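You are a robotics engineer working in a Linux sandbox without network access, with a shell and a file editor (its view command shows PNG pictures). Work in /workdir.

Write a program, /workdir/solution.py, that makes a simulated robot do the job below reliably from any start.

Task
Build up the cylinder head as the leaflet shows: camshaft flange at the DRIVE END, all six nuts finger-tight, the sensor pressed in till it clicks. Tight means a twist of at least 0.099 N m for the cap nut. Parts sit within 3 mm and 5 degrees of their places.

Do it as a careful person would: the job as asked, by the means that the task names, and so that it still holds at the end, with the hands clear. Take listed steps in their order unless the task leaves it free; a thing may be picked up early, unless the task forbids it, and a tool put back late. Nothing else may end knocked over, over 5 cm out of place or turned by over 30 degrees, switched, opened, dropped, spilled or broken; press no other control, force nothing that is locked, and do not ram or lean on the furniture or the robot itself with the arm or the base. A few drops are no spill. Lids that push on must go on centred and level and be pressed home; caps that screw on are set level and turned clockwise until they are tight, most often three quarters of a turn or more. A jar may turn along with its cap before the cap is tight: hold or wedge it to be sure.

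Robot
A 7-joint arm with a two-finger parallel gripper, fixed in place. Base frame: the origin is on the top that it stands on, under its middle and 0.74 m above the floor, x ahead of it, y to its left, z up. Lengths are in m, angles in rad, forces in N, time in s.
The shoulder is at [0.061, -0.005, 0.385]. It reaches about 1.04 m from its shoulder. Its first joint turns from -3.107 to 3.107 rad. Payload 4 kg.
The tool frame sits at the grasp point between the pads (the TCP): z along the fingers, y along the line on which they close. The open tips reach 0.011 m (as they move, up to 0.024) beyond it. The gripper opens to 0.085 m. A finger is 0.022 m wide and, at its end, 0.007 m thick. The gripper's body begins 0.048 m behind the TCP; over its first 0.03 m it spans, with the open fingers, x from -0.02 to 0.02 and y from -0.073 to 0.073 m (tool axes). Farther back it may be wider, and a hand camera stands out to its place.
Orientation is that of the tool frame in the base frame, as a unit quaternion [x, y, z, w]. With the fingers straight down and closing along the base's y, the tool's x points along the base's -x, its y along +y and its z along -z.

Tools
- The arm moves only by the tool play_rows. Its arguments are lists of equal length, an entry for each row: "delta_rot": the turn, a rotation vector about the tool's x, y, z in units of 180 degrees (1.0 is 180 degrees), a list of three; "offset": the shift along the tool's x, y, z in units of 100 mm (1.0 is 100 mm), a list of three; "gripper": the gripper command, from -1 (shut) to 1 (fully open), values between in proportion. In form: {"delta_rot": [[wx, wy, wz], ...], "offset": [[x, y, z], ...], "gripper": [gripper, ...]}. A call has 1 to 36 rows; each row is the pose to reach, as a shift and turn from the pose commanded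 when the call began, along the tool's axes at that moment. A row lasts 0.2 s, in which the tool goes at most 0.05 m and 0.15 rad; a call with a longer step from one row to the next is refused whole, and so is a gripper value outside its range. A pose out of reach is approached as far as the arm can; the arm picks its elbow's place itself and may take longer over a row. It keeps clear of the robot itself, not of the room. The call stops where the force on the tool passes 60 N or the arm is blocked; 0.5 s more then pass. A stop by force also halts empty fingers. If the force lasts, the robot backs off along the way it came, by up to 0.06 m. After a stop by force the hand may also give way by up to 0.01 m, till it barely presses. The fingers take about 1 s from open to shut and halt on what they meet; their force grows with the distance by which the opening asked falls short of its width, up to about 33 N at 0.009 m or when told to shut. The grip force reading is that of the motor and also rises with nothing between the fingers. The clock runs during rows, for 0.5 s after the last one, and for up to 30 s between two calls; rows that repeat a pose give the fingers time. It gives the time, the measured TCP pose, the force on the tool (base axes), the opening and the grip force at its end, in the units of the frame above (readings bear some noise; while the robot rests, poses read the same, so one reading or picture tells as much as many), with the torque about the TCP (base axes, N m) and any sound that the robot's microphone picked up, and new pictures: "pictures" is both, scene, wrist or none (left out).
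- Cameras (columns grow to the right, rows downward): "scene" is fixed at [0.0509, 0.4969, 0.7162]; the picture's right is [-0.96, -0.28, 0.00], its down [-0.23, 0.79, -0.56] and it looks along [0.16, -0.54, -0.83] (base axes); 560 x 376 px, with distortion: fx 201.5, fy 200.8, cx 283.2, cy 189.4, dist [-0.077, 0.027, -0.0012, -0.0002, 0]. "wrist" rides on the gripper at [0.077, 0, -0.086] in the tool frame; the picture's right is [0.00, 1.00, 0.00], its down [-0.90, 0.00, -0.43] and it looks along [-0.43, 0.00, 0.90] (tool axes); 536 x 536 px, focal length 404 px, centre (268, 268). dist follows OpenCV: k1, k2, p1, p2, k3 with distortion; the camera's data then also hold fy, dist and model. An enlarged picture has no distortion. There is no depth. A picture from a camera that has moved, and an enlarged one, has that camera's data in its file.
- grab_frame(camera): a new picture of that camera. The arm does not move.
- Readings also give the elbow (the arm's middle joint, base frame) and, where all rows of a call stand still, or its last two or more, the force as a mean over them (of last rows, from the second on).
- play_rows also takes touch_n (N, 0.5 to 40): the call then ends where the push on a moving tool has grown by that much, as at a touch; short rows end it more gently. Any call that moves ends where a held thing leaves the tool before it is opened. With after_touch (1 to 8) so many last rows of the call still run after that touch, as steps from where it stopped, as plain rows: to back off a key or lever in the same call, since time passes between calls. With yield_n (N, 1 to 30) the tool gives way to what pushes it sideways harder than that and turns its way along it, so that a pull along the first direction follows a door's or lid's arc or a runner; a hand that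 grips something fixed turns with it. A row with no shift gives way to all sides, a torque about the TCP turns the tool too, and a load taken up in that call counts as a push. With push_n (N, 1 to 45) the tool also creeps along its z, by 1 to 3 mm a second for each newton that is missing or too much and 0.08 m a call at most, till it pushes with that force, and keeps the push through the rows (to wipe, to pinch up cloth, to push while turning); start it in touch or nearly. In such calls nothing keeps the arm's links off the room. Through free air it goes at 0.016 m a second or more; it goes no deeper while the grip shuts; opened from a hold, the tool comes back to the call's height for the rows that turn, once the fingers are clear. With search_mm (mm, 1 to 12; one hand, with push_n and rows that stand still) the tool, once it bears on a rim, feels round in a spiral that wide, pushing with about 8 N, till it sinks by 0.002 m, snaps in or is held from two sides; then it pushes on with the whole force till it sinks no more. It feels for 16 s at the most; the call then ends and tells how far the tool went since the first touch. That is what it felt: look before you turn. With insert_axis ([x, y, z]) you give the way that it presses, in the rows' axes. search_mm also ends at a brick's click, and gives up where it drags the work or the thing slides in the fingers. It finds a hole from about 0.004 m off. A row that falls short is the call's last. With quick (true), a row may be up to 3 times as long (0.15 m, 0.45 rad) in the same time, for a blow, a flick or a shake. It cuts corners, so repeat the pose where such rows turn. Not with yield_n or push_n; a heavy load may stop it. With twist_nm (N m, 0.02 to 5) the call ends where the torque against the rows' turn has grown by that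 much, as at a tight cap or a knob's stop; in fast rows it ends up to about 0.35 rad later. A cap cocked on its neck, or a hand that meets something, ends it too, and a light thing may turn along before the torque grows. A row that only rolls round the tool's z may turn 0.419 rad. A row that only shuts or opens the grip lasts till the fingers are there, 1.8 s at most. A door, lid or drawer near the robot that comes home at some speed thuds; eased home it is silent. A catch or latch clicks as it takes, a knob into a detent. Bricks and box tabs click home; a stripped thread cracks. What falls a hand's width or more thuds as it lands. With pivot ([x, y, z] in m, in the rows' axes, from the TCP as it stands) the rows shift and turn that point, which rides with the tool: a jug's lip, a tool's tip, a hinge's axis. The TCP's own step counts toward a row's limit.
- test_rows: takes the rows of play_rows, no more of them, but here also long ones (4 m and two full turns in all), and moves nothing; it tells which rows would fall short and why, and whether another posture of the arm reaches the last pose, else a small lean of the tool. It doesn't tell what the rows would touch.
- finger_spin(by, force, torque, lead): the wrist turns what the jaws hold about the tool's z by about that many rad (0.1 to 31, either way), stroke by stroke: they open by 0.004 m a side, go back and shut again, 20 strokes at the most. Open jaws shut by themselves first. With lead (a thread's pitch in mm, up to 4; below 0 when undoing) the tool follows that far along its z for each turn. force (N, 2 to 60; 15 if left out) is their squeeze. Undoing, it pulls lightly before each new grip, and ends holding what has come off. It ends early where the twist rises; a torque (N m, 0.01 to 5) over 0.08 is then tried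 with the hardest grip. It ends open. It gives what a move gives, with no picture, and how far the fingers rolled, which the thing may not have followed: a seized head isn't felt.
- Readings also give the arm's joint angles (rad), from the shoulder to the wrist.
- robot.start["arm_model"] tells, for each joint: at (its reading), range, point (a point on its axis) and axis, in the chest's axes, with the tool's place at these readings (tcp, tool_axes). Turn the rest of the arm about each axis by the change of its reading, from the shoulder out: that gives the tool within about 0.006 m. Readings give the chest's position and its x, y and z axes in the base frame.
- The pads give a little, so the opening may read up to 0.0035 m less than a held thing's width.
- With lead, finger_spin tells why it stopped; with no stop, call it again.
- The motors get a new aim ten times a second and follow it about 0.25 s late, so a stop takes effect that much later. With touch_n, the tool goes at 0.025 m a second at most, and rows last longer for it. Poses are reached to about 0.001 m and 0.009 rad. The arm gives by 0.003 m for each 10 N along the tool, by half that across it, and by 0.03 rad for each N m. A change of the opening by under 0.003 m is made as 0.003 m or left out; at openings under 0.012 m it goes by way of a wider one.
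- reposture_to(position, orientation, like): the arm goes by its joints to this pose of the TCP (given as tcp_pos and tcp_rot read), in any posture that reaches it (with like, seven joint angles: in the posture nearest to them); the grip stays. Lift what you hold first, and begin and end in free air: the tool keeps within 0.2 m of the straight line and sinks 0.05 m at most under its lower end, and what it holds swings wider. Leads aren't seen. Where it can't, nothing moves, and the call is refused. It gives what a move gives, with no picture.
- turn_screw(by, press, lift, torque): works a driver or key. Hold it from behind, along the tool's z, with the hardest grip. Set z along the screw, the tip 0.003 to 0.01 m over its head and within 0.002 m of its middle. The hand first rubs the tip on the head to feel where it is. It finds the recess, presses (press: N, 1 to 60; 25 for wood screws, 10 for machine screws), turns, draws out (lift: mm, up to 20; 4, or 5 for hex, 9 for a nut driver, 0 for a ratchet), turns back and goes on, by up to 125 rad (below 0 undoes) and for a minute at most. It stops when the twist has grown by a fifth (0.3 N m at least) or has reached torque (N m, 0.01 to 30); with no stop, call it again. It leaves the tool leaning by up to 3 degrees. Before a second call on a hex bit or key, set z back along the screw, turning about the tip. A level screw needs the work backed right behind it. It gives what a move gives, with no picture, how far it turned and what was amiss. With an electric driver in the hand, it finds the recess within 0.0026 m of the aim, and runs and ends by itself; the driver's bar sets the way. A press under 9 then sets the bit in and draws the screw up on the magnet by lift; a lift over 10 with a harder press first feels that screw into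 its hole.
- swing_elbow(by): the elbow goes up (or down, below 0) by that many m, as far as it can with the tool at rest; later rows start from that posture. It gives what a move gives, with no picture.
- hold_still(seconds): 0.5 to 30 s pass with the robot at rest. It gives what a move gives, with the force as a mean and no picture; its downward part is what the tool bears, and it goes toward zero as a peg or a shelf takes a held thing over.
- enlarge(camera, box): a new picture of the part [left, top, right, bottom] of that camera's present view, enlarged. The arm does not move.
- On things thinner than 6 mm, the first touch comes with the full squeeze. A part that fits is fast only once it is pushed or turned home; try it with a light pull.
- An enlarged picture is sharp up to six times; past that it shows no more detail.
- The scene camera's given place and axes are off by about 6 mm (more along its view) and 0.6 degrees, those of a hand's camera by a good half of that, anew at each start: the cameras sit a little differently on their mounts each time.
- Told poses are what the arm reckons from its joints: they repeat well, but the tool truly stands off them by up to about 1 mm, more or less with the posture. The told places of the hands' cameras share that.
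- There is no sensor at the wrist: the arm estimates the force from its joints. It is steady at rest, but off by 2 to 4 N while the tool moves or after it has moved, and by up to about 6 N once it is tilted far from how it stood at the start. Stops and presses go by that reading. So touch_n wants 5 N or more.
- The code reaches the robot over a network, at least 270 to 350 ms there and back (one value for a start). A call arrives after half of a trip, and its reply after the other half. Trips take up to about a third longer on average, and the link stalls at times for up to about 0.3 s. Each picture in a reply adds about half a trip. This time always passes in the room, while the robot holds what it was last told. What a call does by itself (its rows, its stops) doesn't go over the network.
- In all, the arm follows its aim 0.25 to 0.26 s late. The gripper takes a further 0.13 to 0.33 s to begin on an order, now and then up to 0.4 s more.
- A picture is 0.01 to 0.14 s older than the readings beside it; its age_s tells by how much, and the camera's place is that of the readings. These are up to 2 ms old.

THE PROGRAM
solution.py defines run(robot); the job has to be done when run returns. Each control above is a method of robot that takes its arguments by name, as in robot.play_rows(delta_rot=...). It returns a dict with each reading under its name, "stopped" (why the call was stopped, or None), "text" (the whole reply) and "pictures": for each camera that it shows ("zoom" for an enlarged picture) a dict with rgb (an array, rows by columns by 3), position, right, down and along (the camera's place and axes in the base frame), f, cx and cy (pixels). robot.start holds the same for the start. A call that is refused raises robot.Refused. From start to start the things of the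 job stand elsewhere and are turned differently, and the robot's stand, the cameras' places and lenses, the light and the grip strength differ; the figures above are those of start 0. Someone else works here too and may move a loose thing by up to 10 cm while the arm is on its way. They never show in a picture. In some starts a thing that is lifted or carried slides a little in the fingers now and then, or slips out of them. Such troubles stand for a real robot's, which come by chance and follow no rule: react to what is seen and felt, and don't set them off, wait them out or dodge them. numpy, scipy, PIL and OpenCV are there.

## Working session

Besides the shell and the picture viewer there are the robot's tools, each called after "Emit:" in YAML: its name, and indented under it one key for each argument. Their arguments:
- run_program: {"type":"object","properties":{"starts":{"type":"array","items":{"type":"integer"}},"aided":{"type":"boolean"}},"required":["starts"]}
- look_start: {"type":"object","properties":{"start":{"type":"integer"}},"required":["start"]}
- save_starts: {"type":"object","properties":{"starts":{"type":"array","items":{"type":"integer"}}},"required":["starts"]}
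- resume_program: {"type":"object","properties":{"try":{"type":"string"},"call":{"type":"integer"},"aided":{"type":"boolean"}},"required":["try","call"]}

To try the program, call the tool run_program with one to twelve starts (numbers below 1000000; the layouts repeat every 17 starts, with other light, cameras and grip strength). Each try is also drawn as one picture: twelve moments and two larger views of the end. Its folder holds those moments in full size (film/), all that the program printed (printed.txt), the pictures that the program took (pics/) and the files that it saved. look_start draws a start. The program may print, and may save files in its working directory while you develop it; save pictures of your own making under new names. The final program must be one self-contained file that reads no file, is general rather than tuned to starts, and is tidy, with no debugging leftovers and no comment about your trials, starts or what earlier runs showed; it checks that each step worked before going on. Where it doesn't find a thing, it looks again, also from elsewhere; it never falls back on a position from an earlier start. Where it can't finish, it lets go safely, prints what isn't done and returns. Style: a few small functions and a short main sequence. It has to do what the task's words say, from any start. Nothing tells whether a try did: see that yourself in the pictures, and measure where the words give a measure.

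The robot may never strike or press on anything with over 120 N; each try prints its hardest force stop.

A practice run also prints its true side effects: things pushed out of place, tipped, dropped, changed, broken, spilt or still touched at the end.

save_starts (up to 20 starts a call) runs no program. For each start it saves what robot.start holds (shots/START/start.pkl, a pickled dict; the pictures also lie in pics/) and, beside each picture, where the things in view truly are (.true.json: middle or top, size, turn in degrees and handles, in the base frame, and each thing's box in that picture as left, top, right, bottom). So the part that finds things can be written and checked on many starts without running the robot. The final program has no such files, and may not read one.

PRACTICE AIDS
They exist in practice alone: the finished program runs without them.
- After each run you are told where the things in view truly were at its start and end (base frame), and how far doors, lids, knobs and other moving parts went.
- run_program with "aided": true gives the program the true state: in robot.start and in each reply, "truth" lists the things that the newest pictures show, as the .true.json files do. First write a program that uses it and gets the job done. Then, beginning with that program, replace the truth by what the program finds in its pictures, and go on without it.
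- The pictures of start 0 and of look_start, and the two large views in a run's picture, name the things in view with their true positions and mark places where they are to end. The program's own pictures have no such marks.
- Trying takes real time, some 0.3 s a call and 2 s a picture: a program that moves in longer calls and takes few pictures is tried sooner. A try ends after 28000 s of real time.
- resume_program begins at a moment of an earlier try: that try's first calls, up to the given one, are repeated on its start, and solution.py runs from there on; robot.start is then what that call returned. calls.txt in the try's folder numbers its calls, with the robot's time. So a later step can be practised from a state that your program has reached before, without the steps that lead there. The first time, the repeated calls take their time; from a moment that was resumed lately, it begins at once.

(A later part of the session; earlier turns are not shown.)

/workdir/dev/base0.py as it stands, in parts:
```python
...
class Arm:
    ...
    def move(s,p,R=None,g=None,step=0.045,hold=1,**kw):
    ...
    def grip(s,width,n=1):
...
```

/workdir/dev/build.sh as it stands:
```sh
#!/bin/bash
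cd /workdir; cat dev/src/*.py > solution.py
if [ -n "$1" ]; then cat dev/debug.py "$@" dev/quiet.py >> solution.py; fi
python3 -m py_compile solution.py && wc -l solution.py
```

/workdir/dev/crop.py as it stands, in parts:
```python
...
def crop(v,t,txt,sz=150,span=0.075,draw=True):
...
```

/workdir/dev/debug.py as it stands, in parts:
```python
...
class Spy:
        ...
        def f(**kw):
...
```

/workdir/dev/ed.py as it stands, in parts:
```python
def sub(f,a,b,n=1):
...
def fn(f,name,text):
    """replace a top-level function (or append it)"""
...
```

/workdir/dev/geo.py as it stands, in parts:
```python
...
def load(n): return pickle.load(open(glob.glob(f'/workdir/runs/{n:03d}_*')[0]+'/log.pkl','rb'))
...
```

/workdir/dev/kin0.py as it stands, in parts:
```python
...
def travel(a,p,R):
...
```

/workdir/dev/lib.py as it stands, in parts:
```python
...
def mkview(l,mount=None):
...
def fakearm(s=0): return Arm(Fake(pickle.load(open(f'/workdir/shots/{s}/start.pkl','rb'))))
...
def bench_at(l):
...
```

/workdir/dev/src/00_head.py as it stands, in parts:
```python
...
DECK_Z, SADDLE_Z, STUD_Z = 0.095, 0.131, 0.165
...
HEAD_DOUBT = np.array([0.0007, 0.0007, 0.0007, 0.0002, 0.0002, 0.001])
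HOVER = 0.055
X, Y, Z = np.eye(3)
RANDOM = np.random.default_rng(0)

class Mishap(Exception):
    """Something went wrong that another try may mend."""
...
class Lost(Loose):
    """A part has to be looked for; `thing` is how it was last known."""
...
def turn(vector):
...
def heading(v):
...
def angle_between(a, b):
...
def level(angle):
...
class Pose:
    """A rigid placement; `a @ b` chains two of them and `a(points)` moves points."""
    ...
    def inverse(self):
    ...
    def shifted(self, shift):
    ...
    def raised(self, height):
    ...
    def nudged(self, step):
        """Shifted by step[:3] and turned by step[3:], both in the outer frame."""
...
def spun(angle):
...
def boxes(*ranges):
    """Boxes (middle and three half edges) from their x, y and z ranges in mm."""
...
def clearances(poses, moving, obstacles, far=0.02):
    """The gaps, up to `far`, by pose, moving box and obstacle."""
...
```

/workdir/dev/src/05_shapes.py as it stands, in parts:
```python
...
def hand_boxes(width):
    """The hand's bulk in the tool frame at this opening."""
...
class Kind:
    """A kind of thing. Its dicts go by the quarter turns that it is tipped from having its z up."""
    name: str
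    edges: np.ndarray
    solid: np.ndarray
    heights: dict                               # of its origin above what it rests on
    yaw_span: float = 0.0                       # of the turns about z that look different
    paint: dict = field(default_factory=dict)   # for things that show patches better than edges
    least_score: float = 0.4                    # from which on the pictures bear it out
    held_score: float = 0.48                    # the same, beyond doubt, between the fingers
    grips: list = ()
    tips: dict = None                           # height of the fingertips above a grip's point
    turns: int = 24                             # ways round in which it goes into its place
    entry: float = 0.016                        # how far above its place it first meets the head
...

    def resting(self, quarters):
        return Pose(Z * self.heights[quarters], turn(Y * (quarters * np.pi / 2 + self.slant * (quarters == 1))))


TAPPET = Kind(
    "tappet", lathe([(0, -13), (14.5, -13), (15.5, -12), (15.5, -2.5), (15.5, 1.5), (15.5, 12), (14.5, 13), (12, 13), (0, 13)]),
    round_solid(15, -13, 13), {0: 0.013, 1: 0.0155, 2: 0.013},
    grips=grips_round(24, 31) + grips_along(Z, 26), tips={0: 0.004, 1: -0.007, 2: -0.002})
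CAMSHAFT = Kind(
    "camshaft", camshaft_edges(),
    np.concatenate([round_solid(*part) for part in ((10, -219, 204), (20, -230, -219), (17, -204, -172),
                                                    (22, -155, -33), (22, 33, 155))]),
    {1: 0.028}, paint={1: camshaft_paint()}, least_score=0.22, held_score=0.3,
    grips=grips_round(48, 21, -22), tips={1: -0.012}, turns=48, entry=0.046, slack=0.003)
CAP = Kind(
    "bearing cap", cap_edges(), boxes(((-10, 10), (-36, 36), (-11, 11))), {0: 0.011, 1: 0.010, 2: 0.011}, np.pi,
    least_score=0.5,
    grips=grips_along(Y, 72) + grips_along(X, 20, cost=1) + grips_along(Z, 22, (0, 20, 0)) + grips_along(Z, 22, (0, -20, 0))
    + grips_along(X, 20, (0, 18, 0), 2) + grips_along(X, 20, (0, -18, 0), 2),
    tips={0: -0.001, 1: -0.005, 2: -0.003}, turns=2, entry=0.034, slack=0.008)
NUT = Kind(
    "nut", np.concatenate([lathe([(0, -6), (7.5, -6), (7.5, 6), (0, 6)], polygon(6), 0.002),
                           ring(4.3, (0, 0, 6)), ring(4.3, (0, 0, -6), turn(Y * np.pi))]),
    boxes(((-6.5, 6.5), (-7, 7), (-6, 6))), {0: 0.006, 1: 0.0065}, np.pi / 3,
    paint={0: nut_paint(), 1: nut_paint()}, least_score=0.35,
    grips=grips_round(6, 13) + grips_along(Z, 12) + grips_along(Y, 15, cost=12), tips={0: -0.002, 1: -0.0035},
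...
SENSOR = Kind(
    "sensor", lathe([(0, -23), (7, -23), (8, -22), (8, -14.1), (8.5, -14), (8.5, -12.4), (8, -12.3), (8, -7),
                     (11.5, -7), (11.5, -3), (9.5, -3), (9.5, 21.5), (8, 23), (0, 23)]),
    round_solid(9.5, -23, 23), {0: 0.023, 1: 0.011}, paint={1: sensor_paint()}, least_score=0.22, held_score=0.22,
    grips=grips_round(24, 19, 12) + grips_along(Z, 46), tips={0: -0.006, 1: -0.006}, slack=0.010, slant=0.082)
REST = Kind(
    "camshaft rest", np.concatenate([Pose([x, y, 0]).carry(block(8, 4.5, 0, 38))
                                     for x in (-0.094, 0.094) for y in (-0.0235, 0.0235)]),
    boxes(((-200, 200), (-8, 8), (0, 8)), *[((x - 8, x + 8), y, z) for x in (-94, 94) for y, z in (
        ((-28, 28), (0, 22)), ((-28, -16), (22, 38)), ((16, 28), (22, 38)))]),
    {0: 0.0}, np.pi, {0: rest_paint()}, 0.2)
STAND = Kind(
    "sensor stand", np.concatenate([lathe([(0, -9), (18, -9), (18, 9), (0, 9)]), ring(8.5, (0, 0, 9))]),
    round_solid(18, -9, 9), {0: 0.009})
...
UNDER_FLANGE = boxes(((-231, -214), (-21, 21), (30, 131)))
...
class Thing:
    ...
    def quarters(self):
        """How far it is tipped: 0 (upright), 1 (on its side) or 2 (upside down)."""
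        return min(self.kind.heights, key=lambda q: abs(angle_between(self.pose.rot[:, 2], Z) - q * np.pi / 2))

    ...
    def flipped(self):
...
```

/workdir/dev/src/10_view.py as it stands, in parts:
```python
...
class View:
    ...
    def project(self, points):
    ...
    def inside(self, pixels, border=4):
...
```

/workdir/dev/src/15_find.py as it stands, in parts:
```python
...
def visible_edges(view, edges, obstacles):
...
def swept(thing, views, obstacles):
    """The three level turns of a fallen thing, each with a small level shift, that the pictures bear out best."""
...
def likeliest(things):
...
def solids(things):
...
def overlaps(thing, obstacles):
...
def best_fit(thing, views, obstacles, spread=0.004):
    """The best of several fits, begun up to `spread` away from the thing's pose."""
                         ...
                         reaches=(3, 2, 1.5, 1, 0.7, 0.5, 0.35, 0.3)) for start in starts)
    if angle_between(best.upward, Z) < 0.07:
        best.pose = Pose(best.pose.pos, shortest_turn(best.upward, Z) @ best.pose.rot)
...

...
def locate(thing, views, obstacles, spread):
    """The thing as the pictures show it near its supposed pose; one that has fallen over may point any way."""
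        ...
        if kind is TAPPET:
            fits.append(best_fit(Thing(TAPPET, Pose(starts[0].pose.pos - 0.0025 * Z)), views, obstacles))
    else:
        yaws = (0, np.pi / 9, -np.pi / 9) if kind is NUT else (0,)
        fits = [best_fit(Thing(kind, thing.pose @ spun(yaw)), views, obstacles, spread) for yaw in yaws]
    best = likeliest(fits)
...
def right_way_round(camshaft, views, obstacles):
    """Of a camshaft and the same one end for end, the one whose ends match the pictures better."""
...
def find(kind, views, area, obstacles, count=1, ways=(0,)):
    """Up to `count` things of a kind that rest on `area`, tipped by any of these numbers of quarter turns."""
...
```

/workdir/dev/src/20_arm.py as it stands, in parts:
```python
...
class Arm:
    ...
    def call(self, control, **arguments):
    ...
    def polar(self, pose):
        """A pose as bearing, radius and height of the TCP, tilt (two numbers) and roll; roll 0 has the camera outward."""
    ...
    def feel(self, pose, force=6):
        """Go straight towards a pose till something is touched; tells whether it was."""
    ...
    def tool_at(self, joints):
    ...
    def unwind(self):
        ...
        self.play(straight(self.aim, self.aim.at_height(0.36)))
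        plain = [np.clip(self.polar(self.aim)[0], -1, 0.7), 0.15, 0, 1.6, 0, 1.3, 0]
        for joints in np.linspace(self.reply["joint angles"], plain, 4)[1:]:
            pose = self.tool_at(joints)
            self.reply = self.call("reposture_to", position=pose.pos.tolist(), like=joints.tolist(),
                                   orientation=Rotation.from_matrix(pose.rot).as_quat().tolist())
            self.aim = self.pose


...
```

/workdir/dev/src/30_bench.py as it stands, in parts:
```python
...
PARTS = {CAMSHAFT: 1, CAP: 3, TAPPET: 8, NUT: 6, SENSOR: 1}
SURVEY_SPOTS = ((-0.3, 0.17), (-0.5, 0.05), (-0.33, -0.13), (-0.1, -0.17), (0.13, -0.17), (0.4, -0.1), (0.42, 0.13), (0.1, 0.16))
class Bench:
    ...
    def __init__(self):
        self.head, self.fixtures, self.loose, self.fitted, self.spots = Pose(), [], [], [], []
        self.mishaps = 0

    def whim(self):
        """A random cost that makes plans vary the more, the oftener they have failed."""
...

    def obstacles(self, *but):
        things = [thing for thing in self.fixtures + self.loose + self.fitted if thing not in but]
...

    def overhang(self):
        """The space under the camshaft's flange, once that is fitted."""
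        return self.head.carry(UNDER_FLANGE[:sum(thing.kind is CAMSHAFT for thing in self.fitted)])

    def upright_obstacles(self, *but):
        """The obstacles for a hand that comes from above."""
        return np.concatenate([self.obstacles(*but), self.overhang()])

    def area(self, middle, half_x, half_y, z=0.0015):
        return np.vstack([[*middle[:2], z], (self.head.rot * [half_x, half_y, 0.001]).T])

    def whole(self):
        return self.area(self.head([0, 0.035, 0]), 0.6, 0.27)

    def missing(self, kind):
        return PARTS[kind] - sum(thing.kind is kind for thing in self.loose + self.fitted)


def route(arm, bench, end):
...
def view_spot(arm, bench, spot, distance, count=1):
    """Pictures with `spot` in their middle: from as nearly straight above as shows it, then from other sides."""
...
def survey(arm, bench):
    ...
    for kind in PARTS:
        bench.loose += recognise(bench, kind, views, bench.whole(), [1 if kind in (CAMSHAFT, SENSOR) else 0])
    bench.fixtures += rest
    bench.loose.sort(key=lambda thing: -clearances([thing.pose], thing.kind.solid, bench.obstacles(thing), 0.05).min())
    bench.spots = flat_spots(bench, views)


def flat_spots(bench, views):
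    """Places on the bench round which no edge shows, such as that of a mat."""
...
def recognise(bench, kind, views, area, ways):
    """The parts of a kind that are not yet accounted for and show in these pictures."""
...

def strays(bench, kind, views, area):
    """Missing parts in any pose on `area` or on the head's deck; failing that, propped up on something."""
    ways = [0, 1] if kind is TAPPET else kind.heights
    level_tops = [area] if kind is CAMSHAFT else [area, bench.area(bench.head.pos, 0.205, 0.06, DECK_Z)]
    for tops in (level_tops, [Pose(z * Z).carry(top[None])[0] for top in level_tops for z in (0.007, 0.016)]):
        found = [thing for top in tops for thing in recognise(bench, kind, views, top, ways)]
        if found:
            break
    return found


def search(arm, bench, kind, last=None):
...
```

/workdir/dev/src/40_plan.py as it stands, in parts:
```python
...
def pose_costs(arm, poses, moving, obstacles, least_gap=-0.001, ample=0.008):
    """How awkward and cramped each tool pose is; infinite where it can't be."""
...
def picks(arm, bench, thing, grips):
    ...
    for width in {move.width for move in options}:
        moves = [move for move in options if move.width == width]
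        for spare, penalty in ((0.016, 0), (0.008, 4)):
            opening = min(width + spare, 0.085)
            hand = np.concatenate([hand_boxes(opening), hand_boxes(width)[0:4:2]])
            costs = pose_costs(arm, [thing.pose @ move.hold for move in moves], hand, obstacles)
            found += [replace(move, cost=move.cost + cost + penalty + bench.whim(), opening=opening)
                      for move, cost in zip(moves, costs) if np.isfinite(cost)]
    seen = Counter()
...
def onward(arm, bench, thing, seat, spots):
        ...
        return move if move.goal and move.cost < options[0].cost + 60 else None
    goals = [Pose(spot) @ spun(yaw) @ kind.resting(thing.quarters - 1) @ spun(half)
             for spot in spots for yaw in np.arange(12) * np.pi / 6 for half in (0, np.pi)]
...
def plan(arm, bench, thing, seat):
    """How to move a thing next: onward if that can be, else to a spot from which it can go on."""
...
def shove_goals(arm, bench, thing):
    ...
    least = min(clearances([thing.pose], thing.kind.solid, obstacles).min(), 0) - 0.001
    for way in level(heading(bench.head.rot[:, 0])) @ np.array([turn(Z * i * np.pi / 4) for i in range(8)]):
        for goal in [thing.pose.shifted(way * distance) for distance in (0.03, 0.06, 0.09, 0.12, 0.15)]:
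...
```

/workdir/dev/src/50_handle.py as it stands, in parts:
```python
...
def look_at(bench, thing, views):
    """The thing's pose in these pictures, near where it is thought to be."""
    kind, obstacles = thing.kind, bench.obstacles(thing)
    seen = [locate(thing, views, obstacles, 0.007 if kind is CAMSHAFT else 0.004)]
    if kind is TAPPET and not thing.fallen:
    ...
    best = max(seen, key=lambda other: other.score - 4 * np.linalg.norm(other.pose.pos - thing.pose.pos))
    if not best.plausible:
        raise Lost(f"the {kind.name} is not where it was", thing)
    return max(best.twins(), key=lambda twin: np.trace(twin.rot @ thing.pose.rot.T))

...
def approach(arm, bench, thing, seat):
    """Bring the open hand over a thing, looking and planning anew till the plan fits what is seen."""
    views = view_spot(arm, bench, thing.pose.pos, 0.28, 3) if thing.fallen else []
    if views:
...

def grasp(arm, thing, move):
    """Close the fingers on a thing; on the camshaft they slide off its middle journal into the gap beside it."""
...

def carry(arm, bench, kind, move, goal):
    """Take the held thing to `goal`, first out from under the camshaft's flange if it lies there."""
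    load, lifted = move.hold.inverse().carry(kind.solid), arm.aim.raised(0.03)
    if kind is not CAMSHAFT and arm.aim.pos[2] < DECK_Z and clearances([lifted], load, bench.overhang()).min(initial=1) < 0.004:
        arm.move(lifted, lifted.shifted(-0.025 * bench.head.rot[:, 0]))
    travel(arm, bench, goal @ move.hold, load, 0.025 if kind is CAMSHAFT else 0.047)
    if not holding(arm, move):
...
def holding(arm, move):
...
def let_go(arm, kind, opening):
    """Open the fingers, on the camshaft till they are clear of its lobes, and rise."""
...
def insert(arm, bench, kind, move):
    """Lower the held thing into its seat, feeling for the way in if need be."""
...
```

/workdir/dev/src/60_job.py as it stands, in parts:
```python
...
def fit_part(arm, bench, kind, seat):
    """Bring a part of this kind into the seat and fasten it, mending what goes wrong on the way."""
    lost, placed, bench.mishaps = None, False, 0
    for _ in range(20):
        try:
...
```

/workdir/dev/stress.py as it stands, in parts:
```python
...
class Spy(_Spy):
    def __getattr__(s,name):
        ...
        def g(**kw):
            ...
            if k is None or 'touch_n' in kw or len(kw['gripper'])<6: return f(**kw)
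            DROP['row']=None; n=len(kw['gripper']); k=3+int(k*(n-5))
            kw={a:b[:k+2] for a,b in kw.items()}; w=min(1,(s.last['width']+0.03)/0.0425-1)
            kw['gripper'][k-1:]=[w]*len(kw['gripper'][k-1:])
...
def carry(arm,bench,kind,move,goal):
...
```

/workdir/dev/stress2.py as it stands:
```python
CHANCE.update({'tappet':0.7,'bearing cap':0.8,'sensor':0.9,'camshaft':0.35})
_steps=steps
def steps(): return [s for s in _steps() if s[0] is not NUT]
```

```bash
cd /workdir; cp -r dev/src dev/src_034; cat dev/ed.py; python3 - <<'E'
exec(open('dev/ed.py').read())
# cap on end
sub('05','''Its dicts go by the quarter turns that it is tipped from having its z up."""''','''Its dicts go by the quarter turns that it is tipped from having its z up, or ON_END."""''')
sub('05','''        return Pose(Z * self.heights[quarters], turn(Y * (quarters * np.pi / 2 + self.slant * (quarters == 1))))''',
'''        tipped = X * np.pi / 2 if quarters == ON_END else Y * (quarters * np.pi / 2 + self.slant * (quarters == 1))
        return Pose(Z * self.heights[quarters], turn(tipped))''')
sub('05','''boxes(((-10, 10), (-36, 36), (-11, 11))), {0: 0.011, 1: 0.010, 2: 0.011}, np.pi,
    least_score=0.5,''','''boxes(((-10, 10), (-36, 36), (-11, 11))),
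    {0: 0.011, 1: 0.010, 2: 0.011, ON_END: 0.036}, np.pi, least_score=0.5,''')
sub('05','tips={0: -0.001, 1: -0.005, 2: -0.003}','tips={0: -0.001, 1: -0.005, 2: -0.003, ON_END: -0.005}')
sub('05','''0 (upright), 1 (on its side) or 2 (upside down)."""
        return min(self.kind.heights, key=lambda q: abs(angle_between(self.pose.rot[:, 2], Z) - q * np.pi / 2))''',
'''0 (upright), 1 (on its side), 2 (upside down) or ON_END."""
        x, y, z = self.pose.rot[2]
        return max(self.kind.heights, key={0: z, 1: np.hypot(x, y * (self.kind is not CAP)), 2: -z, ON_END: abs(y)}.get)''')
sub('00','HOVER = 0.055\n','HOVER = 0.055\nON_END = 3\n')
sub('15','''        yaws = (0, np.pi / 9, -np.pi / 9) if kind is NUT else (0,)
        fits = [best_fit(Thing(kind, thing.pose @ spun(yaw)), views, obstacles, spread) for yaw in yaws]''',
'''        yaws = np.radians((0, 20, -20) if kind is NUT else (0, 90, 180, 270) if thing.quarters == ON_END else (0,))
        fits = [best_fit(Thing(kind, thing.pose.nudged(np.r_[0, 0, 0, Z * yaw])), views, obstacles, spread) for yaw in yaws]''')
sub('40','kind.resting(thing.quarters - 1)','kind.resting(int(thing.quarters == 2))')
sub('15','if angle_between(best.upward, Z) < 0.07:','if angle_between(best.upward, Z) < (0.015 if best.kind is CAMSHAFT else 0.07):')
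# bench memory
sub('30','''        self.mishaps = 0
''','''        self.mishaps, self.failed_grasps, self.empty_places = 0, [], []
''')
sub('30','''    def obstacles(self, *but):''','''    def grudge(self, tool):
        """A cost for each failed grasp that was like this one."""
        return 12 * sum(np.linalg.norm(other.pos - tool.pos) < 0.012 and abs(other.rot[:, 1] @ tool.rot[:, 1]) > 0.85
                        for other in self.failed_grasps)

    def distrust(self, thing):
        """How often a close look has shown nothing where this thing seems to be."""
        return sum(np.linalg.norm(place - thing.pose.pos) < 0.025 for place in self.empty_places)

    def obstacles(self, *but):''')
sub('30','''    def overhang(self):
        """The space under the camshaft's flange, once that is fitted."""
        return self.head.carry(UNDER_FLANGE[:sum(thing.kind is CAMSHAFT for thing in self.fitted)])

    def upright_obstacles(self, *but):
        """The obstacles for a hand that comes from above."""
        return np.concatenate([self.obstacles(*but), self.overhang()])
''','''    def upright_obstacles(self, *but):
        """The obstacles for a hand that comes from above, which can't get under the fitted camshaft's flange."""
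        overhang = UNDER_FLANGE[:sum(thing.kind is CAMSHAFT for thing in self.fitted)]
        return np.concatenate([self.obstacles(*but), self.head.carry(overhang)])

    def screens(self, kind, *but):
        """What can hide a part of this kind and surely doesn't share its place; of the camshaft, that is its core."""
        vague = {CAMSHAFT: [REST], CAP: [REST, NUT], TAPPET: [NUT], SENSOR: [NUT], NUT: []}[kind]
        cores = solids([thing for thing in self.all_of(CAMSHAFT) if thing not in but]) * [[1], [0.6], [0.6], [1]]
        return np.concatenate([self.obstacles(*but, *self.all_of(CAMSHAFT, *vague)), cores])

    def all_of(self, *kinds):
        return [thing for thing in self.fixtures + self.loose + self.fitted if thing.kind in kinds]
''')
sub('30','return PARTS[kind] - sum(thing.kind is kind for thing in self.loose + self.fitted)','return PARTS[kind] - len(self.all_of(kind))')
sub('30','''    def whole(self):''','''    def compass(self):
        return [level(heading(self.head.rot[:, 0]) + i * np.pi / 4) for i in range(8)]

    def whole(self):''')
sub('40','for way in level(heading(bench.head.rot[:, 0])) @ np.array([turn(Z * i * np.pi / 4) for i in range(8)]):','for way in bench.compass():')
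sub('30','recognise(bench, kind, views, bench.whole(), [1 if kind in (CAMSHAFT, SENSOR) else 0])','recognise(bench, kind, views, bench.whole(), PARTS[kind], [int(kind in (CAMSHAFT, SENSOR))])')
fn('30','recognise','''def recognise(bench, kind, views, area, count, ways):
    """Up to `count` parts of a kind that are not yet accounted for and show in these pictures."""
    for stand in bench.all_of(STAND) if kind is SENSOR else []:
        sensor = best_fit(Thing(SENSOR, stand.pose.raised(0.016)), views, bench.obstacles(), 0)
        if sensor.score > 0.4:
            return [sensor]
    return find(kind, views, area, bench.screens(kind), count, ways)
''')
fn('30','strays','''def strays(bench, kind, views, area):
    """Missing parts in any pose on `area` or on the head's deck; failing that, propped up on something."""
    ways, found = [0, 1] if kind is TAPPET else kind.heights, []
    tops = [area] if kind is CAMSHAFT else [area, bench.area(bench.head.pos, 0.205, 0.06, DECK_Z)]
    for height in (0, 0.007, 0.016):
        for top in Pose(height * Z).carry(np.array(tops)):
            found += recognise(bench, kind, views, top, bench.missing(kind) + 2, ways)
        if any(thing.score > 1.1 * kind.least_score and not bench.distrust(thing) for thing in found):
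            break
    return found
''')
fn('30','search','''def search_near(arm, bench, last):
    """What shows of a missing part round the place where it was last known."""
    near, size, distance = last.pose.pos * [1, 1, 0], *((0.35, 0.42) if last.kind is CAMSHAFT else (0.18, 0.34))
    along, away = bench.head.rot[:, 0], np.sign(bench.head.inverse()(near)[1]) * bench.head.rot[:, 1]
    views = [view for spot in near + [0.08 * along, -0.08 * along, 0.06 * away] for view in view_spot(arm, bench, spot, distance)]
    found = strays(bench, last.kind, views, bench.area(near, size, size))
    if last.pose.pos[2] > DECK_Z - 0.01:
        found.append(locate(last, views, bench.obstacles(), 0.004))
    return [thing for thing in found if thing.plausible]


def search(arm, bench, kind, last=None):
    """Look for a missing part where it was last known and, if nothing new shows there, over the whole bench."""
    found = search_near(arm, bench, last) if last else []
    if all(bench.distrust(thing) for thing in found):
        spots = bench.head([[*spot, 0] for spot in RANDOM.normal(SURVEY_SPOTS, 0.03)])
        found += strays(bench, kind, [view for spot in spots for view in view_spot(arm, bench, spot, 0.42)], bench.whole())
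    for thing in sorted(found, key=lambda thing: 0.1 * bench.distrust(thing) - thing.score):
        if bench.missing(kind) and not overlaps(thing, solids(bench.all_of(kind))):
            bench.loose.insert(len(bench.loose) if bench.distrust(thing) else 0, thing)
''')
sub('40','cost=move.cost + cost + penalty + bench.whim(), opening=opening)\n','cost=move.cost + cost + penalty + bench.whim(), opening=opening)\n')
sub('40','''            costs = pose_costs(arm, [thing.pose @ move.hold for move in moves], hand, obstacles)
''','''            costs = pose_costs(arm, tools, hand, obstacles) + [bench.grudge(tool) for tool in tools]
''')
sub('40','''        moves = [move for move in options if move.width == width]
''','''        moves = [move for move in options if move.width == width]
        tools = [thing.pose @ move.hold for move in moves]
''')
sub('50','kind, obstacles = thing.kind, bench.obstacles(thing)\n','kind, obstacles = thing.kind, bench.screens(thing.kind, thing)\n')
sub('50','''    if not best.plausible:
        raise Lost(f"the {kind.name} is not where''','''    if not best.plausible:
        bench.empty_places.append(thing.pose.pos)
        raise Lost(f"the {kind.name} is not where''')
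sub('50','''0.28, 3) if thing.fallen else []''','''0.28, 3) if thing.fallen or thing.quarters == ON_END else []''')
fn('50','grasp','''def way_out(bench, thing, move):
    """The level shift that takes a thing on the bench out from under the camshaft; mostly none."""
    roof = solids([other for other in bench.all_of(CAMSHAFT) if other is not thing and thing.pose.pos[2] < 0.05])

    def headroom(shift):
        column = [thing.pose.shifted(shift + Z * height) for height in np.arange(10) * 0.015]
        return clearances(column, thing.kind.solid, roof).min(initial=0.003)

    def room(shift):
        moving = np.concatenate([thing.kind.solid, move.hold.carry(hand_boxes(move.width))])
        return clearances([thing.pose.shifted(shift + 0.008 * Z)], moving, bench.obstacles(thing)).min(initial=0.003)

    if headroom(0) == 0.003:
        return np.zeros(3)
    return max((way * 0.006 * i for way in bench.compass() for i in range(7)),
               key=lambda shift: 10 * (headroom(shift) + room(shift)) - np.linalg.norm(shift))


def grasp(arm, bench, thing, move):
    """Close the fingers on a thing; on the camshaft they slide off its middle journal into the gap beside it."""
    along = thing.pose.rot[:, 2] * (thing.kind is CAMSHAFT)
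    tool = (thing.pose @ move.hold).shifted(0.005 * along * (thing.pose.pos[2] < DECK_Z))
    astride = tool.shifted(-0.015 * tool.rot[2, 1] * tool.rot[:, 1])
    arm.move(astride.raised(HOVER - 0.015))
    bench.failed_grasps.append(tool)
    if (arm.feel(astride.raised(0.015), 8) or arm.feel(tool, 8)) and arm.pose.pos[2] > tool.pos[2] + 0.002:
        raise Lost(f"the fingers met something above the {thing.kind.name}", thing)
    arm.grip(0)
    for slide in (0.007, 0.003, 0.003, 0.003):
        if thing.kind is CAMSHAFT and 0.023 < arm.width < 0.028:
            arm.grip(0.029)
            arm.move(arm.aim.shifted(-slide * along))
            arm.grip(0)
    closed_well = -(0.0036 if move.exact else 0.3 * move.width) < arm.width - move.width < 0.002
    move.width = min(move.width, arm.width + 0.001)
    if not closed_well or arm.feel(arm.aim.shifted(way_out(bench, thing, move) + 0.008 * Z), 25):
        let_go(arm, thing.kind, move.opening)
        raise Lost(f"the {thing.kind.name} did not come up with the fingers", thing)
    bench.failed_grasps.pop()
''')
sub('60','grasp(arm, thing, move)','grasp(arm, bench, thing, move)')
fn('50','carry','''def carry(arm, bench, kind, move, goal):
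    """Take the held thing to `goal`."""
    travel(arm, bench, goal @ move.hold, move.hold.inverse().carry(kind.solid), 0.025 if kind is CAMSHAFT else 0.047)
    if not holding(arm, move):
        raise Mishap(f"the {kind.name} has left the fingers")
''')
sub('60','''    lost, placed, bench.mishaps = None, False, 0
''','''    lost, placed = None, False
    bench.mishaps, bench.failed_grasps = 0, []
''')
sub('20','''        plain = [np.clip(self.polar(self.aim)[0], -1, 0.7), 0.15, 0, 1.6, 0, 1.3, 0]
        for joints in np.linspace(self.reply["joint angles"], plain, 4)[1:]:
            pose = self.tool_at(joints)
            self.reply = self.call("reposture_to", position=pose.pos.tolist(), like=joints.tolist(),
                                   orientation=Rotation.from_matrix(pose.rot).as_quat().tolist())
            self.aim = self.pose
''','''        plain = np.array([np.clip(self.polar(self.aim)[0], -1, 0.7), 0.15, 0, 1.6, 0, 1.3, 0])
        for stage in RANDOM.uniform(0.6, 1.5, 12):
            way = plain - self.reply["joint angles"]
            if np.abs(way).max() < 0.3:
                return
            joints = self.reply["joint angles"] + way * min(1, stage / np.abs(way).max())
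            pose = self.tool_at(joints)
            with suppress(Mishap):
                self.reply = self.call("reposture_to", position=pose.pos.tolist(), like=joints.tolist(),
                                       orientation=Rotation.from_matrix(pose.rot).as_quat().tolist())
            self.aim = self.pose
''')
E
grep -n "overhang\|grasp" dev/debug.py dev/stress.py dev/src/*.py | grep -v failed_grasps | cut -c1-120; dev/build.sh
```

```text
def sub(f,a,b,n=1):
    import glob
    p=glob.glob(f'/workdir/dev/src/{f}*')[0]; s=open(p).read(); assert s.count(a)>=1,(f,a); assert n==0 or s.count(a)==1,('many',f,a); open(p,'w').write(s.replace(a,b))
def fn(f,name,text):
    """replace a top-level function (or append it)"""
    import glob,re
    p=glob.glob(f'/workdir/dev/src/{f}*')[0]; s=open(p).read()
    m=re.search(r'^def '+name+r'\(.*?(?=^\S|\Z)',s,re.S|re.M)
    t=text.strip('\n')+'\n\n\n' if text.strip() else ''
    if m:
        m=re.search(r'^def '+name+r'\(.*?(?=^(?:def |class |@|# --|[A-Z_]+ =)|\Z)',s,re.S|re.M); s=s[:m.start()]+t+s[m.end():]
    else: s=s.rstrip('\n')+'\n\n\n'+t
    open(p,'w').write(s)
dev/src/30_bench.py:19:        """A cost for each failed grasp that was like this one."""
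dev/src/30_bench.py:33:        overhang = UNDER_FLANGE[:sum(thing.kind is CAMSHAFT for thing in self.fitted)]
dev/src/30_bench.py:34:        return np.concatenate([self.obstacles(*but), self.head.carry(overhang)])
dev/src/50_handle.py:83:def grasp(arm, bench, thing, move):
dev/src/60_job.py:19:    grasp(arm, bench, thing, move)
1823 solution.py
```

```bash
cd /workdir; export OMP_NUM_THREADS=1 OPENBLAS_NUM_THREADS=1; cat > dev/t.py <<'E'
exec(open('dev/crop.py').read())
def D(b,t): return f'q{t.quarters} {np.round(b.head.inverse()(t.pose.pos)*1000).astype(int).tolist()} up{np.round(t.pose.rot[2],2).tolist()} s{t.score:.2f}'
cases=((11,TAPPET,(26,27,28),(-112,-36)),(5,CAP,(102,103,104),(171,-115)),(7,CAP,(157,158,159),(-40,-118)),(1,CAP,(115,116,117),(0,-89)),(1,CAP,(152,153,154),(0,-89)),(8,TAPPET,(34,35,36),(-527,-188)))
for s,kind,idx,p in cases[int(sys.argv[1])::2]:
    L=load(34,s); b=bench_at(L[idx[0]]); V=[mkview(L[i]) for i in idx]; t0=time.time()
    F=sorted(strays(b,kind,V,b.area(b.head([p[0]/1000,p[1]/1000,0]),0.18,0.18)),key=lambda t:-t.score)
    print(s,'missing',b.missing(kind),round(time.time()-t0),[D(b,t) for t in F])
    arm=fakearm(s)
    F=F[:b.missing(kind)]; b.loose+=F
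    for t in F:
        seat=b.head@[st for k,st in steps() if k is kind][-1]
        try:
            m=plan(arm,b,t,seat); print('   plan',round(m.cost),m.width,m.final,np.round((t.pose@m.hold).rot[2],2),np.round(way_out(b,t,m)@b.head.rot*1000))
        except Mishap as e: print(e)
E
(python3 dev/t.py 0 > /tmp/a0 2>&1 &  python3 dev/t.py 1 > /tmp/a1 2>&1; wait); cat /tmp/a0 /tmp/a1 | cut -c1-330; grep -n "pic 14[5-9]\|pic 10[0-4]" runs/034_start7/out.txt runs/034_start5/out.txt | grep -E "7/.*pic 14|5/.*pic 10" | cut -d: -f3 | paste -s
```

```text
11 missing 2 6 ['q0 [-132, -129, 14] up[-0.0, -0.0, 1.0] s0.51', 'q1 [-57, -131, 17] up[-1.0, 0.0, 0.0] s0.49', 'q0 [34, -3, 106] up[-0.0, -0.0, 1.0] s0.42', 'q1 [-239, -182, 17] up[-1.0, 0.0, 0.0] s0.40']
   plan 35 0.031 False [ 0.  0. -1.] [-0. 18.  0.]
   plan 82 0 False [ 0.24 -0.05 -0.97] [-21.  21.   0.]
7 missing 1 12 ['q3 [2, -124, 37] up[-0.0, 1.0, 0.0] s0.61']
   plan 2 0.02 False [-0. -0. -1.] [0. 0. 0.]
1 missing 1 12 ['q3 [-88, -90, 40] up[0.12, 0.97, 0.2] s0.58']
   plan 43 0.036000000000000004 False [-0.04  0.   -1.  ] [0. 0. 0.]
5 missing 1 12 ['q1 [200, -132, 11] up[-0.99, 0.0, 0.11] s0.59']
   plan 19 0.072 False [ 0.8   0.   -0.59] [0. 0. 0.]
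1 missing 1 43 ['q3 [-148, -86, 49] up[0.1, 0.97, 0.24] s0.67', 'q3 [151, -94, 53] up[-0.18, 0.98, -0.03] s0.60', 'q1 [50, -253, 11] up[-0.95, -0.24, -0.17] s0.52', 'q1 [72, -251, 24] up[-0.98, 0.1, -0.18] s0.52']
   plan 4 0.02 False [-0.24  0.1  -0.97] [0. 0. 0.]
8 missing 1 4 ['q0 [-529, -186, 14] up[-0.0, -0.0, 1.0] s0.58', 'q1 [-496, -189, 17] up[-1.0, 0.0, 0.0] s0.46']
   plan 1 0.031 True [-0.  0. -1.] [0. 0. 0.]
  [587] pic 145 view_spot	  [589] pic 146 view_spot	  [591] pic 147 view_spot	  [593] pic 148 view_spot	  [595] pic 149 view_spot	  [353] pic 100 view_spot	  [355] pic 101 view_spot	  [357] pic 102 view_spot	  [359] pic 103 view_spot	  [361] pic 104 view_spot
```

```bash
cd /workdir; export OMP_NUM_THREADS=1 OPENBLAS_NUM_THREADS=1; cat > dev/t.py <<'E'
exec(open('dev/crop.py').read())
import re
def D(b,t): return f'q{t.quarters} {np.round(b.head.inverse()(t.pose.pos)*1000).astype(int).tolist()} s{t.score:.2f}'
NAMES={'tappet':(TAPPET,'bucket tappet'),'bearing cap':(CAP,'bearing cap'),'sensor':(SENSOR,'camshaft sensor'),'nut':(NUT,'cap nut')}
res=[]
for d in sorted(glob.glob('runs/03[234]_*'))[int(sys.argv[1])::2]:
    n,s=int(d[5:8]),int(d.split('start')[1]); out=open(d+'/out.txt').read().split('\n'); L=load(n,s)
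    for k,l in enumerate(out):
        m=re.match(r'DROP ([a-z ]+) row \S+ \[(.*)\]',l)
        if not m or m.group(1) not in NAMES or 'slipped' not in out[k+1]: continue
        kind,tn=NAMES[m.group(1)]; p=np.array(eval(m.group(2)))/1000
        idx=[int(q.group(1)) for x in out[k:k+25] for q in [re.search(r'pic (\d+) view_spot',x)] if q][:3]
        b=bench_at(L[idx[0]]); V=[mkview(L[i]) for i in idx]
        T={tuple(np.round(t['centre'],3)):t for i in idx for t in L[i].get('truth') or [] if t['name']==tn and not any(np.linalg.norm(o.pose.pos-t['centre'])<0.015 for o in b.all_of(kind))}
        F=sorted(strays(b,kind,V,b.area(b.head(p*[1,1,0]),0.18,0.18)),key=lambda t:-t.score); ob=b.screens(kind); row=[]
        for t in F:
            cnt=[len(visible_edges(v,t.pose.carry(kind.edges),ob)) if v.inside(v.project(t.pose.pos)) else 0 for v in V]
            tr=[q for q in T.values() if np.linalg.norm(t.pose.pos-q['centre'])<0.012]
            row.append((D(b,t),t.score,cnt,round(tr[0].get('tilt',0)) if tr else None,t.quarters))
        res.append((n,s,kind.name,idx[0],[(np.round(b.head.inverse()(q['centre'])*1000).astype(int).tolist(),round(q.get('tilt',0))) for q in T.values()],row))
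pickle.dump(res,open(f'/tmp/r{sys.argv[1]}.pkl','wb'))
E
cat > dev/t2.py <<'E'
import pickle,numpy as np
R=pickle.load(open('/tmp/r0.pkl','rb'))+pickle.load(open('/tmp/r1.pkl','rb'))
print(len(R))
for n,s,k,i,T,row in R:
    ok=row and row[0][3] is not None and (k!='tappet' or (45<row[0][3]<135)==(row[0][4]==1))
    if not ok: print(n,s,k,i,T,[(r[0],r[2],r[3]) for r in row[:2]])
for k in ('tappet','bearing cap','nut','sensor'):
    for true in (1,0):
        x=[(r[1],sum(c>20 for c in r[2])) for q in R if q[2]==k for r in q[5] if (r[3] is not None)==true]
        print(k,true,{v:(len(y),round(min(y),2),round(max(y),2)) for v in range(4) for y in [[float(a) for a,b in x if b==v]] if y})
E
(python3 dev/t.py 0 > /tmp/a0 2>&1 &  python3 dev/t.py 1 > /tmp/a1 2>&1; wait); cat /tmp/a0 /tmp/a1 | tail; python3 dev/t2.py | sed "s/, /,/g; s/'//g" | cut -c1-200
```

```text
121
32 68 nut 93 [([-418,-56,10],90)] []
34 1 tappet 69 [([277,146,13],180)] [(q1 [148,-103,24] s0.53,[57,0,0],None),(q0 [111,8,116] s0.48,[238,0,0],None)]
34 1 bearing cap 96 [([-88,-90,40],78)] []
34 1 sensor 166 [] [(q1 [-344,-59,13] s0.84,[254,254,254],None)]
34 12 tappet 17 [([-30,-41,111],90)] [(q0 [-39,-5,104] s0.45,[220,0,0],None)]
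34 12 tappet 32 [([-30,-41,111],90),([-114,-87,13],180)] [(q1 [-116,-86,17] s0.52,[225,193,190],180)]
34 12 sensor 218 [] [(q1 [-297,-120,12] s0.72,[235,255,249],None)]
34 16 tappet 68 [([27,581,15],90)] [(q0 [-113,-8,113] s0.50,[244,0,0],None),(q0 [-80,-7,112] s0.49,[238,0,0],None)]
34 16 sensor 212 [] [(q1 [-340,-60,14] s0.77,[254,253,252],None)]
34 4 tappet 74 [([40,-65,111],0)] [(q1 [103,151,17] s0.43,[15,0,90],None),(q1 [98,151,24] s0.43,[17,0,132],None)]
34 4 bearing cap 169 [([-287,-614,-730],90)] []
34 8 tappet 16 [([-109,-2,102],39),([-526,-187,13],0)] [(q0 [37,-5,103] s0.45,[220,0,15],None)]
34 8 bearing cap 129 [] [(q2 [-73,111,11] s0.61,[208,147,186],None)]
32 70 bearing cap 123 [([-136,-261,-729],180)] []
33 87 tappet 19 [([-99,-85,13],180)] [(q1 [-100,-85,17] s0.49,[181,221,206],180)]
33 87 bearing cap 109 [] [(q2 [102,-209,10] s0.64,[186,208,208],None),(q1 [164,-53,113] s0.51,[198,0,0],None)]
33 87 nut 169 [] []
33 87 sensor 194 [] [(q1 [139,-209,10] s0.84,[255,254,241],None)]
34 9 tappet 38 [([-50,-139,13],180)] [(q1 [-50,-140,17] s0.51,[235,162,175],180)]
34 9 tappet 95 [([65,-89,13],180)] [(q1 [64,-90,17] s0.50,[198,250,246],180),(q1 [182,-57,113] s0.42,[228,0,0],None)]
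tappet 1 {1: (1,0.41,0.41),2: (5,0.48,0.72),3: (72,0.46,0.69)}
tappet 0 {1: (42,0.4,0.53),2: (1,0.41,0.41)}
bearing cap 1 {2: (1,0.58,0.58),3: (18,0.52,0.72)}
bearing cap 0 {1: (2,0.51,0.56),2: (2,0.5,0.54),3: (2,0.61,0.64)}
nut 1 {3: (9,0.41,0.53)}
nut 0 {}
sensor 1 {3: (8,0.34,0.81)}
sensor 0 {1: (1,0.23,0.23),2: (1,0.25,0.25),3: (4,0.72,0.84)}
```

```bash
cd /workdir; export OMP_NUM_THREADS=1 OPENBLAS_NUM_THREADS=1; python3 - <<'E'
exec(open('dev/ed.py').read())
sub('15','''            fits.append(best_fit(Thing(TAPPET, Pose(starts[0].pose.pos - 0.0025 * Z)), views, obstacles))
''','''            standing = Thing(TAPPET, Pose(starts[0].pose.pos - 0.0025 * Z))
            fits += [best_fit(one, views, obstacles) for one in (standing, standing.flipped())]
''')
sub('30','''    def obstacles(self, *but):''','''    def convincing(self, thing):
        return thing.score > 1.1 * thing.kind.least_score and not self.distrust(thing)

    def obstacles(self, *but):''')
sub('30','''        if any(thing.score > 1.1 * kind.least_score and not bench.distrust(thing) for thing in found):
            break
''','''        for thing in found:
            if sum(len(visible_edges(view, thing.pose.carry(kind.edges), bench.screens(kind))) > 20 for view in views) < 2:
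                thing.score = 0.9 * kind.least_score + 0.1 * min(thing.score, 1.9 * kind.least_score)
        if any(map(bench.convincing, found)):
            break
''')
sub('30','''failing that, propped up on something."""''','''failing that, propped up on something.

    What shows in one picture alone scores low."""''')
sub('30','if all(bench.distrust(thing) for thing in found):','if not any(map(bench.convincing, found)):')
sub('50','''    if not best.plausible:
        bench.empty''','''    if not best.plausible or overlaps(best, solids([other for other in bench.fitted if other.kind is kind])):
        bench.empty''')
E
cat > dev/t.py <<'E'
exec(open('dev/crop.py').read())
def D(b,t): return f'q{t.quarters} {np.round(b.head.inverse()(t.pose.pos)*1000).astype(int).tolist()} s{t.score:.2f}'
for n,s,idx,p in ((34,11,(73,74,75,76),(-57,-131)),(34,12,(35,36,37),(-116,-86)),(33,87,(22,23,24),(-100,-85)),(34,9,(41,42,43),(-50,-140)),(34,9,(98,99,100),(64,-90))):
    L=load(n,s); b=bench_at(L[idx[0]]); V=[mkview(L[i]) for i in idx]
    t=Thing(TAPPET,b.head@Pose([p[0]/1000,p[1]/1000,0.0015])@TAPPET.resting(1)); b.loose=[o for o in b.loose if np.linalg.norm(o.pose.pos-t.pose.pos)>0.015]
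    ob=b.screens(TAPPET); st=swept(t,V,ob)[0]; u=Thing(TAPPET,Pose(st.pose.pos-0.0025*Z))
    print(s,D(b,st),D(b,best_fit(u,V,ob)),D(b,best_fit(u.flipped(),V,ob)),'->',D(b,locate(t,V,ob,0.004)))
# lying ones: margin of lying over standing
import re
for d in sorted(glob.glob('runs/03[234]_*')):
    n,s=int(d[5:8]),int(d.split('start')[1]); out=open(d+'/out.txt').read().split('\n'); L=None; r=[]
    for k,l in enumerate(out):
        if l.startswith(' plan tappet q1'):
            pics=[int(m.group(1)) for x in out[max(0,k-14):k] for m in [re.search(r'pic (\d+) view_spot',x)] if m][-3:]
            if len(pics)<3: continue
            L=L or load(n,s); b=bench_at(L[pics[-1]]); t=[o for o in b.loose if o.kind is TAPPET][0]; V=[mkview(L[i]) for i in pics]; ob=b.screens(TAPPET,t)
            tr=[q for i in pics for q in L[i].get('truth') or [] if q['name']=='bucket tappet' and np.linalg.norm(t.pose.pos-q['centre'])<0.015]
            if not tr or not t.fallen: continue
            st=swept(t,V,ob)[0]; u=Thing(TAPPET,Pose(st.pose.pos-0.0025*Z))
            r.append(f"{tr[0].get('tilt',0)}:{st.score:.2f}/{max(best_fit(x,V,ob).score for x in (u,u.flipped())):.2f}")
    if r: print(n,s,*r)
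E
python3 dev/t.py
```

```text
11 q1 [-58, -132, 17] s0.50 q0 [-58, -133, 13] s0.53 q2 [-58, -133, 13] s0.51 -> q0 [-58, -133, 13] s0.53
12 q1 [-113, -87, 17] s0.49 q0 [-115, -86, 13] s0.43 q2 [-115, -86, 13] s0.51 -> q2 [-115, -86, 13] s0.51
87 q1 [-99, -85, 17] s0.48 q0 [-99, -84, 13] s0.45 q2 [-100, -83, 14] s0.55 -> q2 [-100, -83, 14] s0.55
9 q1 [-50, -137, 17] s0.45 q0 [-51, -140, 14] s0.34 q2 [-51, -140, 13] s0.42 -> q1 [-50, -137, 17] s0.45
9 q1 [67, -91, 17] s0.46 q0 [65, -90, 13] s0.49 q2 [65, -90, 13] s0.59 -> q2 [65, -90, 13] s0.59
32 68 90:0.46/0.31
32 70 90:0.50/0.33 90:0.50/0.33 90:0.49/0.27 90:0.49/0.29 90:0.48/0.27 90:0.47/0.29 90:0.49/0.29 90:0.48/0.29
33 83 90:0.47/0.33
33 87 180:0.46/0.55 180:0.46/0.55 90:0.46/0.30 90:0.50/0.29 90:0.50/0.33 90:0.49/0.31
34 11 90:0.48/0.25 90:0.50/0.28
34 12 180:0.49/0.51 180:0.49/0.51 90:0.49/0.29 90:0.49/0.28 90:0.43/0.28 90:0.45/0.25 90:0.49/0.26
34 13 90:0.45/0.27 90:0.48/0.30
34 16 90:0.49/0.33
34 4 90:0.49/0.28 90:0.44/0.28 90:0.45/0.30 90:0.47/0.29 90:0.49/0.29 90:0.48/0.29
34 5 90:0.48/0.30 90:0.50/0.27
34 6 90:0.48/0.27 90:0.48/0.30 90:0.48/0.30 90:0.48/0.32 90:0.48/0.25 90:0.48/0.29
34 7 79:0.47/0.29 90:0.44/0.30 90:0.44/0.28 90:0.48/0.26 90:0.45/0.30 90:0.44/0.28 90:0.48/0.28 90:0.45/0.31
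34 8 90:0.50/0.29 90:0.50/0.29
34 9 90:0.46/0.25 90:0.51/0.27 90:0.49/0.28 90:0.50/0.24 90:0.44/0.24
```

```bash
cd /workdir; export OMP_NUM_THREADS=1 OPENBLAS_NUM_THREADS=1; python3 - <<'E'
exec(open('dev/ed.py').read())
sub('15','''            fits += [best_fit(one, views, obstacles) for one in (standing, standing.flipped())]
''','''            standing = likeliest(best_fit(one, views, obstacles) for one in (standing, standing.flipped()))
            fits = [standing] if standing.plausible else fits
''')
sub('30','thing.score = 0.9 * kind.least_score + 0.1 * min(thing.score, 1.9 * kind.least_score)','thing.score = min(thing.score, 1.05 * kind.least_score)')
E
cat > dev/t.py <<'E'
exec(open('dev/crop.py').read())
import re
src=open('dev/src/15_find.py').read()
for d in sorted(glob.glob('runs/03[14]_*'))[int(sys.argv[1])::2]:
    n,s=int(d[5:8]),int(d.split('start')[1]); out=open(d+'/out.txt').read().split('\n'); L=load(n,s)
    first=[int(m.group(1)) for x in out for m in [re.search(r'pic (\d+) approach',x)] if m][0]
    old=bench_at(L[first]); b=bench_at(L[first]); V=[mkview(L[i],L[first]['mount']) for i in range(first)]
    rest=b.all_of(REST); b.fixtures=[t for t in b.fixtures if t not in rest]; b.loose=[]
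    for kind in PARTS: b.loose+=recognise(b,kind,V,b.whole(),PARTS[kind],[int(kind in (CAMSHAFT,SENSOR))])
    diff=lambda A,B:[(t.kind.name,np.round(b.head.inverse()(t.pose.pos)*1000).astype(int).tolist(),round(float(t.score),2)) for t in A if not any(o.kind is t.kind and np.linalg.norm(o.pose.pos-t.pose.pos)<0.005 for o in B)]
    msg=f'{n} {s} {len(b.loose)} new {diff(b.loose,old.loose)} lost {diff(old.loose,b.loose)}'
    k=[k for k,l in enumerate(out) if l.startswith(' plan camshaft')][0]
    i=[int(m.group(1)) for x in out[k:] for m in [re.search(r'pic (\d+) approach',x)] if m][0]
    b=bench_at(L[i]); t=b.all_of(CAMSHAFT)[0]
    keep=best_fit; exec(re.search(r'def best_fit.*?\n\n\n',src,re.S).group(0).replace('0.015 if','0 if'))
    a=right_way_round(t,[mkview(L[i-2]),mkview(L[i-1])],b.obstacles(t)); c=locate(t,[mkview(L[i])],b.screens(CAMSHAFT,t),0.007); e=locate(t,[mkview(L[i])],b.obstacles(t),0.007); best_fit=keep
    print(msg,'tilt %.3f %.3f %.3f s %.2f %.2f d %.1f'%(a.pose.rot[2,2],c.pose.rot[2,2],e.pose.rot[2,2],c.score,e.score,1000*np.linalg.norm(c.pose.pos-e.pose.pos)))
E
(python3 dev/t.py 0 > /tmp/a0 2>&1 &  python3 dev/t.py 1 > /tmp/a1 2>&1; wait); cat /tmp/a0 /tmp/a1 | sort | sed 's/new \[\] lost \[\]//' | cut -c1-200
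```

```text
31 35 19  tilt -0.001 0.005 0.005 s 0.35 0.36 d 0.0
31 36 19  tilt 0.001 0.002 0.002 s 0.36 0.37 d 0.0
31 38 19 new [('camshaft', [-16, -147, 38], 0.32)] lost [('camshaft', [-16, -150, 34], 0.32)] tilt -0.003 -0.003 -0.003 s 0.34 0.34 d 0.0
31 39 19  tilt -0.005 0.002 0.002 s 0.37 0.37 d 0.0
31 40 19  tilt -0.002 0.001 0.001 s 0.37 0.37 d 0.0
31 42 19  tilt -0.001 0.001 0.000 s 0.33 0.33 d 0.0
31 46 19  tilt -0.005 -0.002 -0.002 s 0.38 0.39 d 0.0
31 50 19  tilt -0.004 -0.006 -0.006 s 0.35 0.35 d 0.0
31 62 19  tilt -0.006 0.001 0.001 s 0.33 0.34 d 0.0
31 65 19  tilt -0.000 0.001 0.001 s 0.32 0.32 d 0.0
31 66 19  tilt -0.006 -0.001 -0.001 s 0.36 0.36 d 0.0
31 67 19  tilt -0.007 -0.004 -0.004 s 0.37 0.38 d 0.0
34 1 19  tilt -0.002 0.002 0.002 s 0.33 0.34 d 0.0
34 11 19 new [('camshaft', [3, -160, 33], 0.25)] lost [('camshaft', [4, -155, 35], 0.23)] tilt -0.008 0.004 0.005 s 0.37 0.37 d 0.0
34 12 19  tilt -0.006 -0.019 -0.019 s 0.35 0.35 d 0.0
34 13 19  tilt -0.005 -0.006 -0.006 s 0.35 0.35 d 0.0
34 16 19  tilt -0.007 -0.008 -0.007 s 0.36 0.37 d 0.0
34 3 18 new [] lost [('tappet', [-394, -228, 16], 0.4)] tilt -0.001 0.000 0.000 s 0.39 0.39 d 0.0
34 4 19  tilt -0.001 -0.002 -0.002 s 0.32 0.33 d 0.0
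34 5 19  tilt -0.003 0.000 0.000 s 0.33 0.33 d 0.0
34 6 19  tilt -0.006 -0.005 -0.005 s 0.35 0.36 d 0.0
34 7 19  tilt 0.001 -0.002 -0.002 s 0.36 0.36 d 0.0
34 8 19  tilt -0.002 -0.005 -0.005 s 0.34 0.35 d 0.0
34 9 19  tilt -0.010 0.002 0.003 s 0.32 0.32 d 0.0
```

```bash
cd /workdir; python3 - <<'E'
exec(open('dev/ed.py').read())
sub('30','bench.loose.insert(len(bench.loose) if bench.distrust(thing) else 0, thing)','bench.loose.insert(0 if bench.convincing(thing) else len(bench.loose), thing)')
sub('30','''    bench.spots = flat_spots(bench, views)
''','''    bench.spots = flat_spots(bench, views)
    if bench.missing(CAMSHAFT):
        search(arm, bench, CAMSHAFT)
''')
s=open('dev/stress.py').read()
s=s.replace("""k=3+int(k*(n-5))
""","""P=SEEN['bench'].head.inverse()(SEEN['arm'].aim(np.array(kw['offset'])/10)); ok=[i for i in range(2,n-2) if CHANCE.get('anywhere') or (np.abs(P[i+1,:2])>[0.24,0.095]).any()]
            if not ok: return f(**kw)
            k=ok[int(k*len(ok))]
""")
open('dev/stress.py','w').write(s)
E
dev/build.sh dev/stress.py dev/stress2.py
```

```text
1966 solution.py
```

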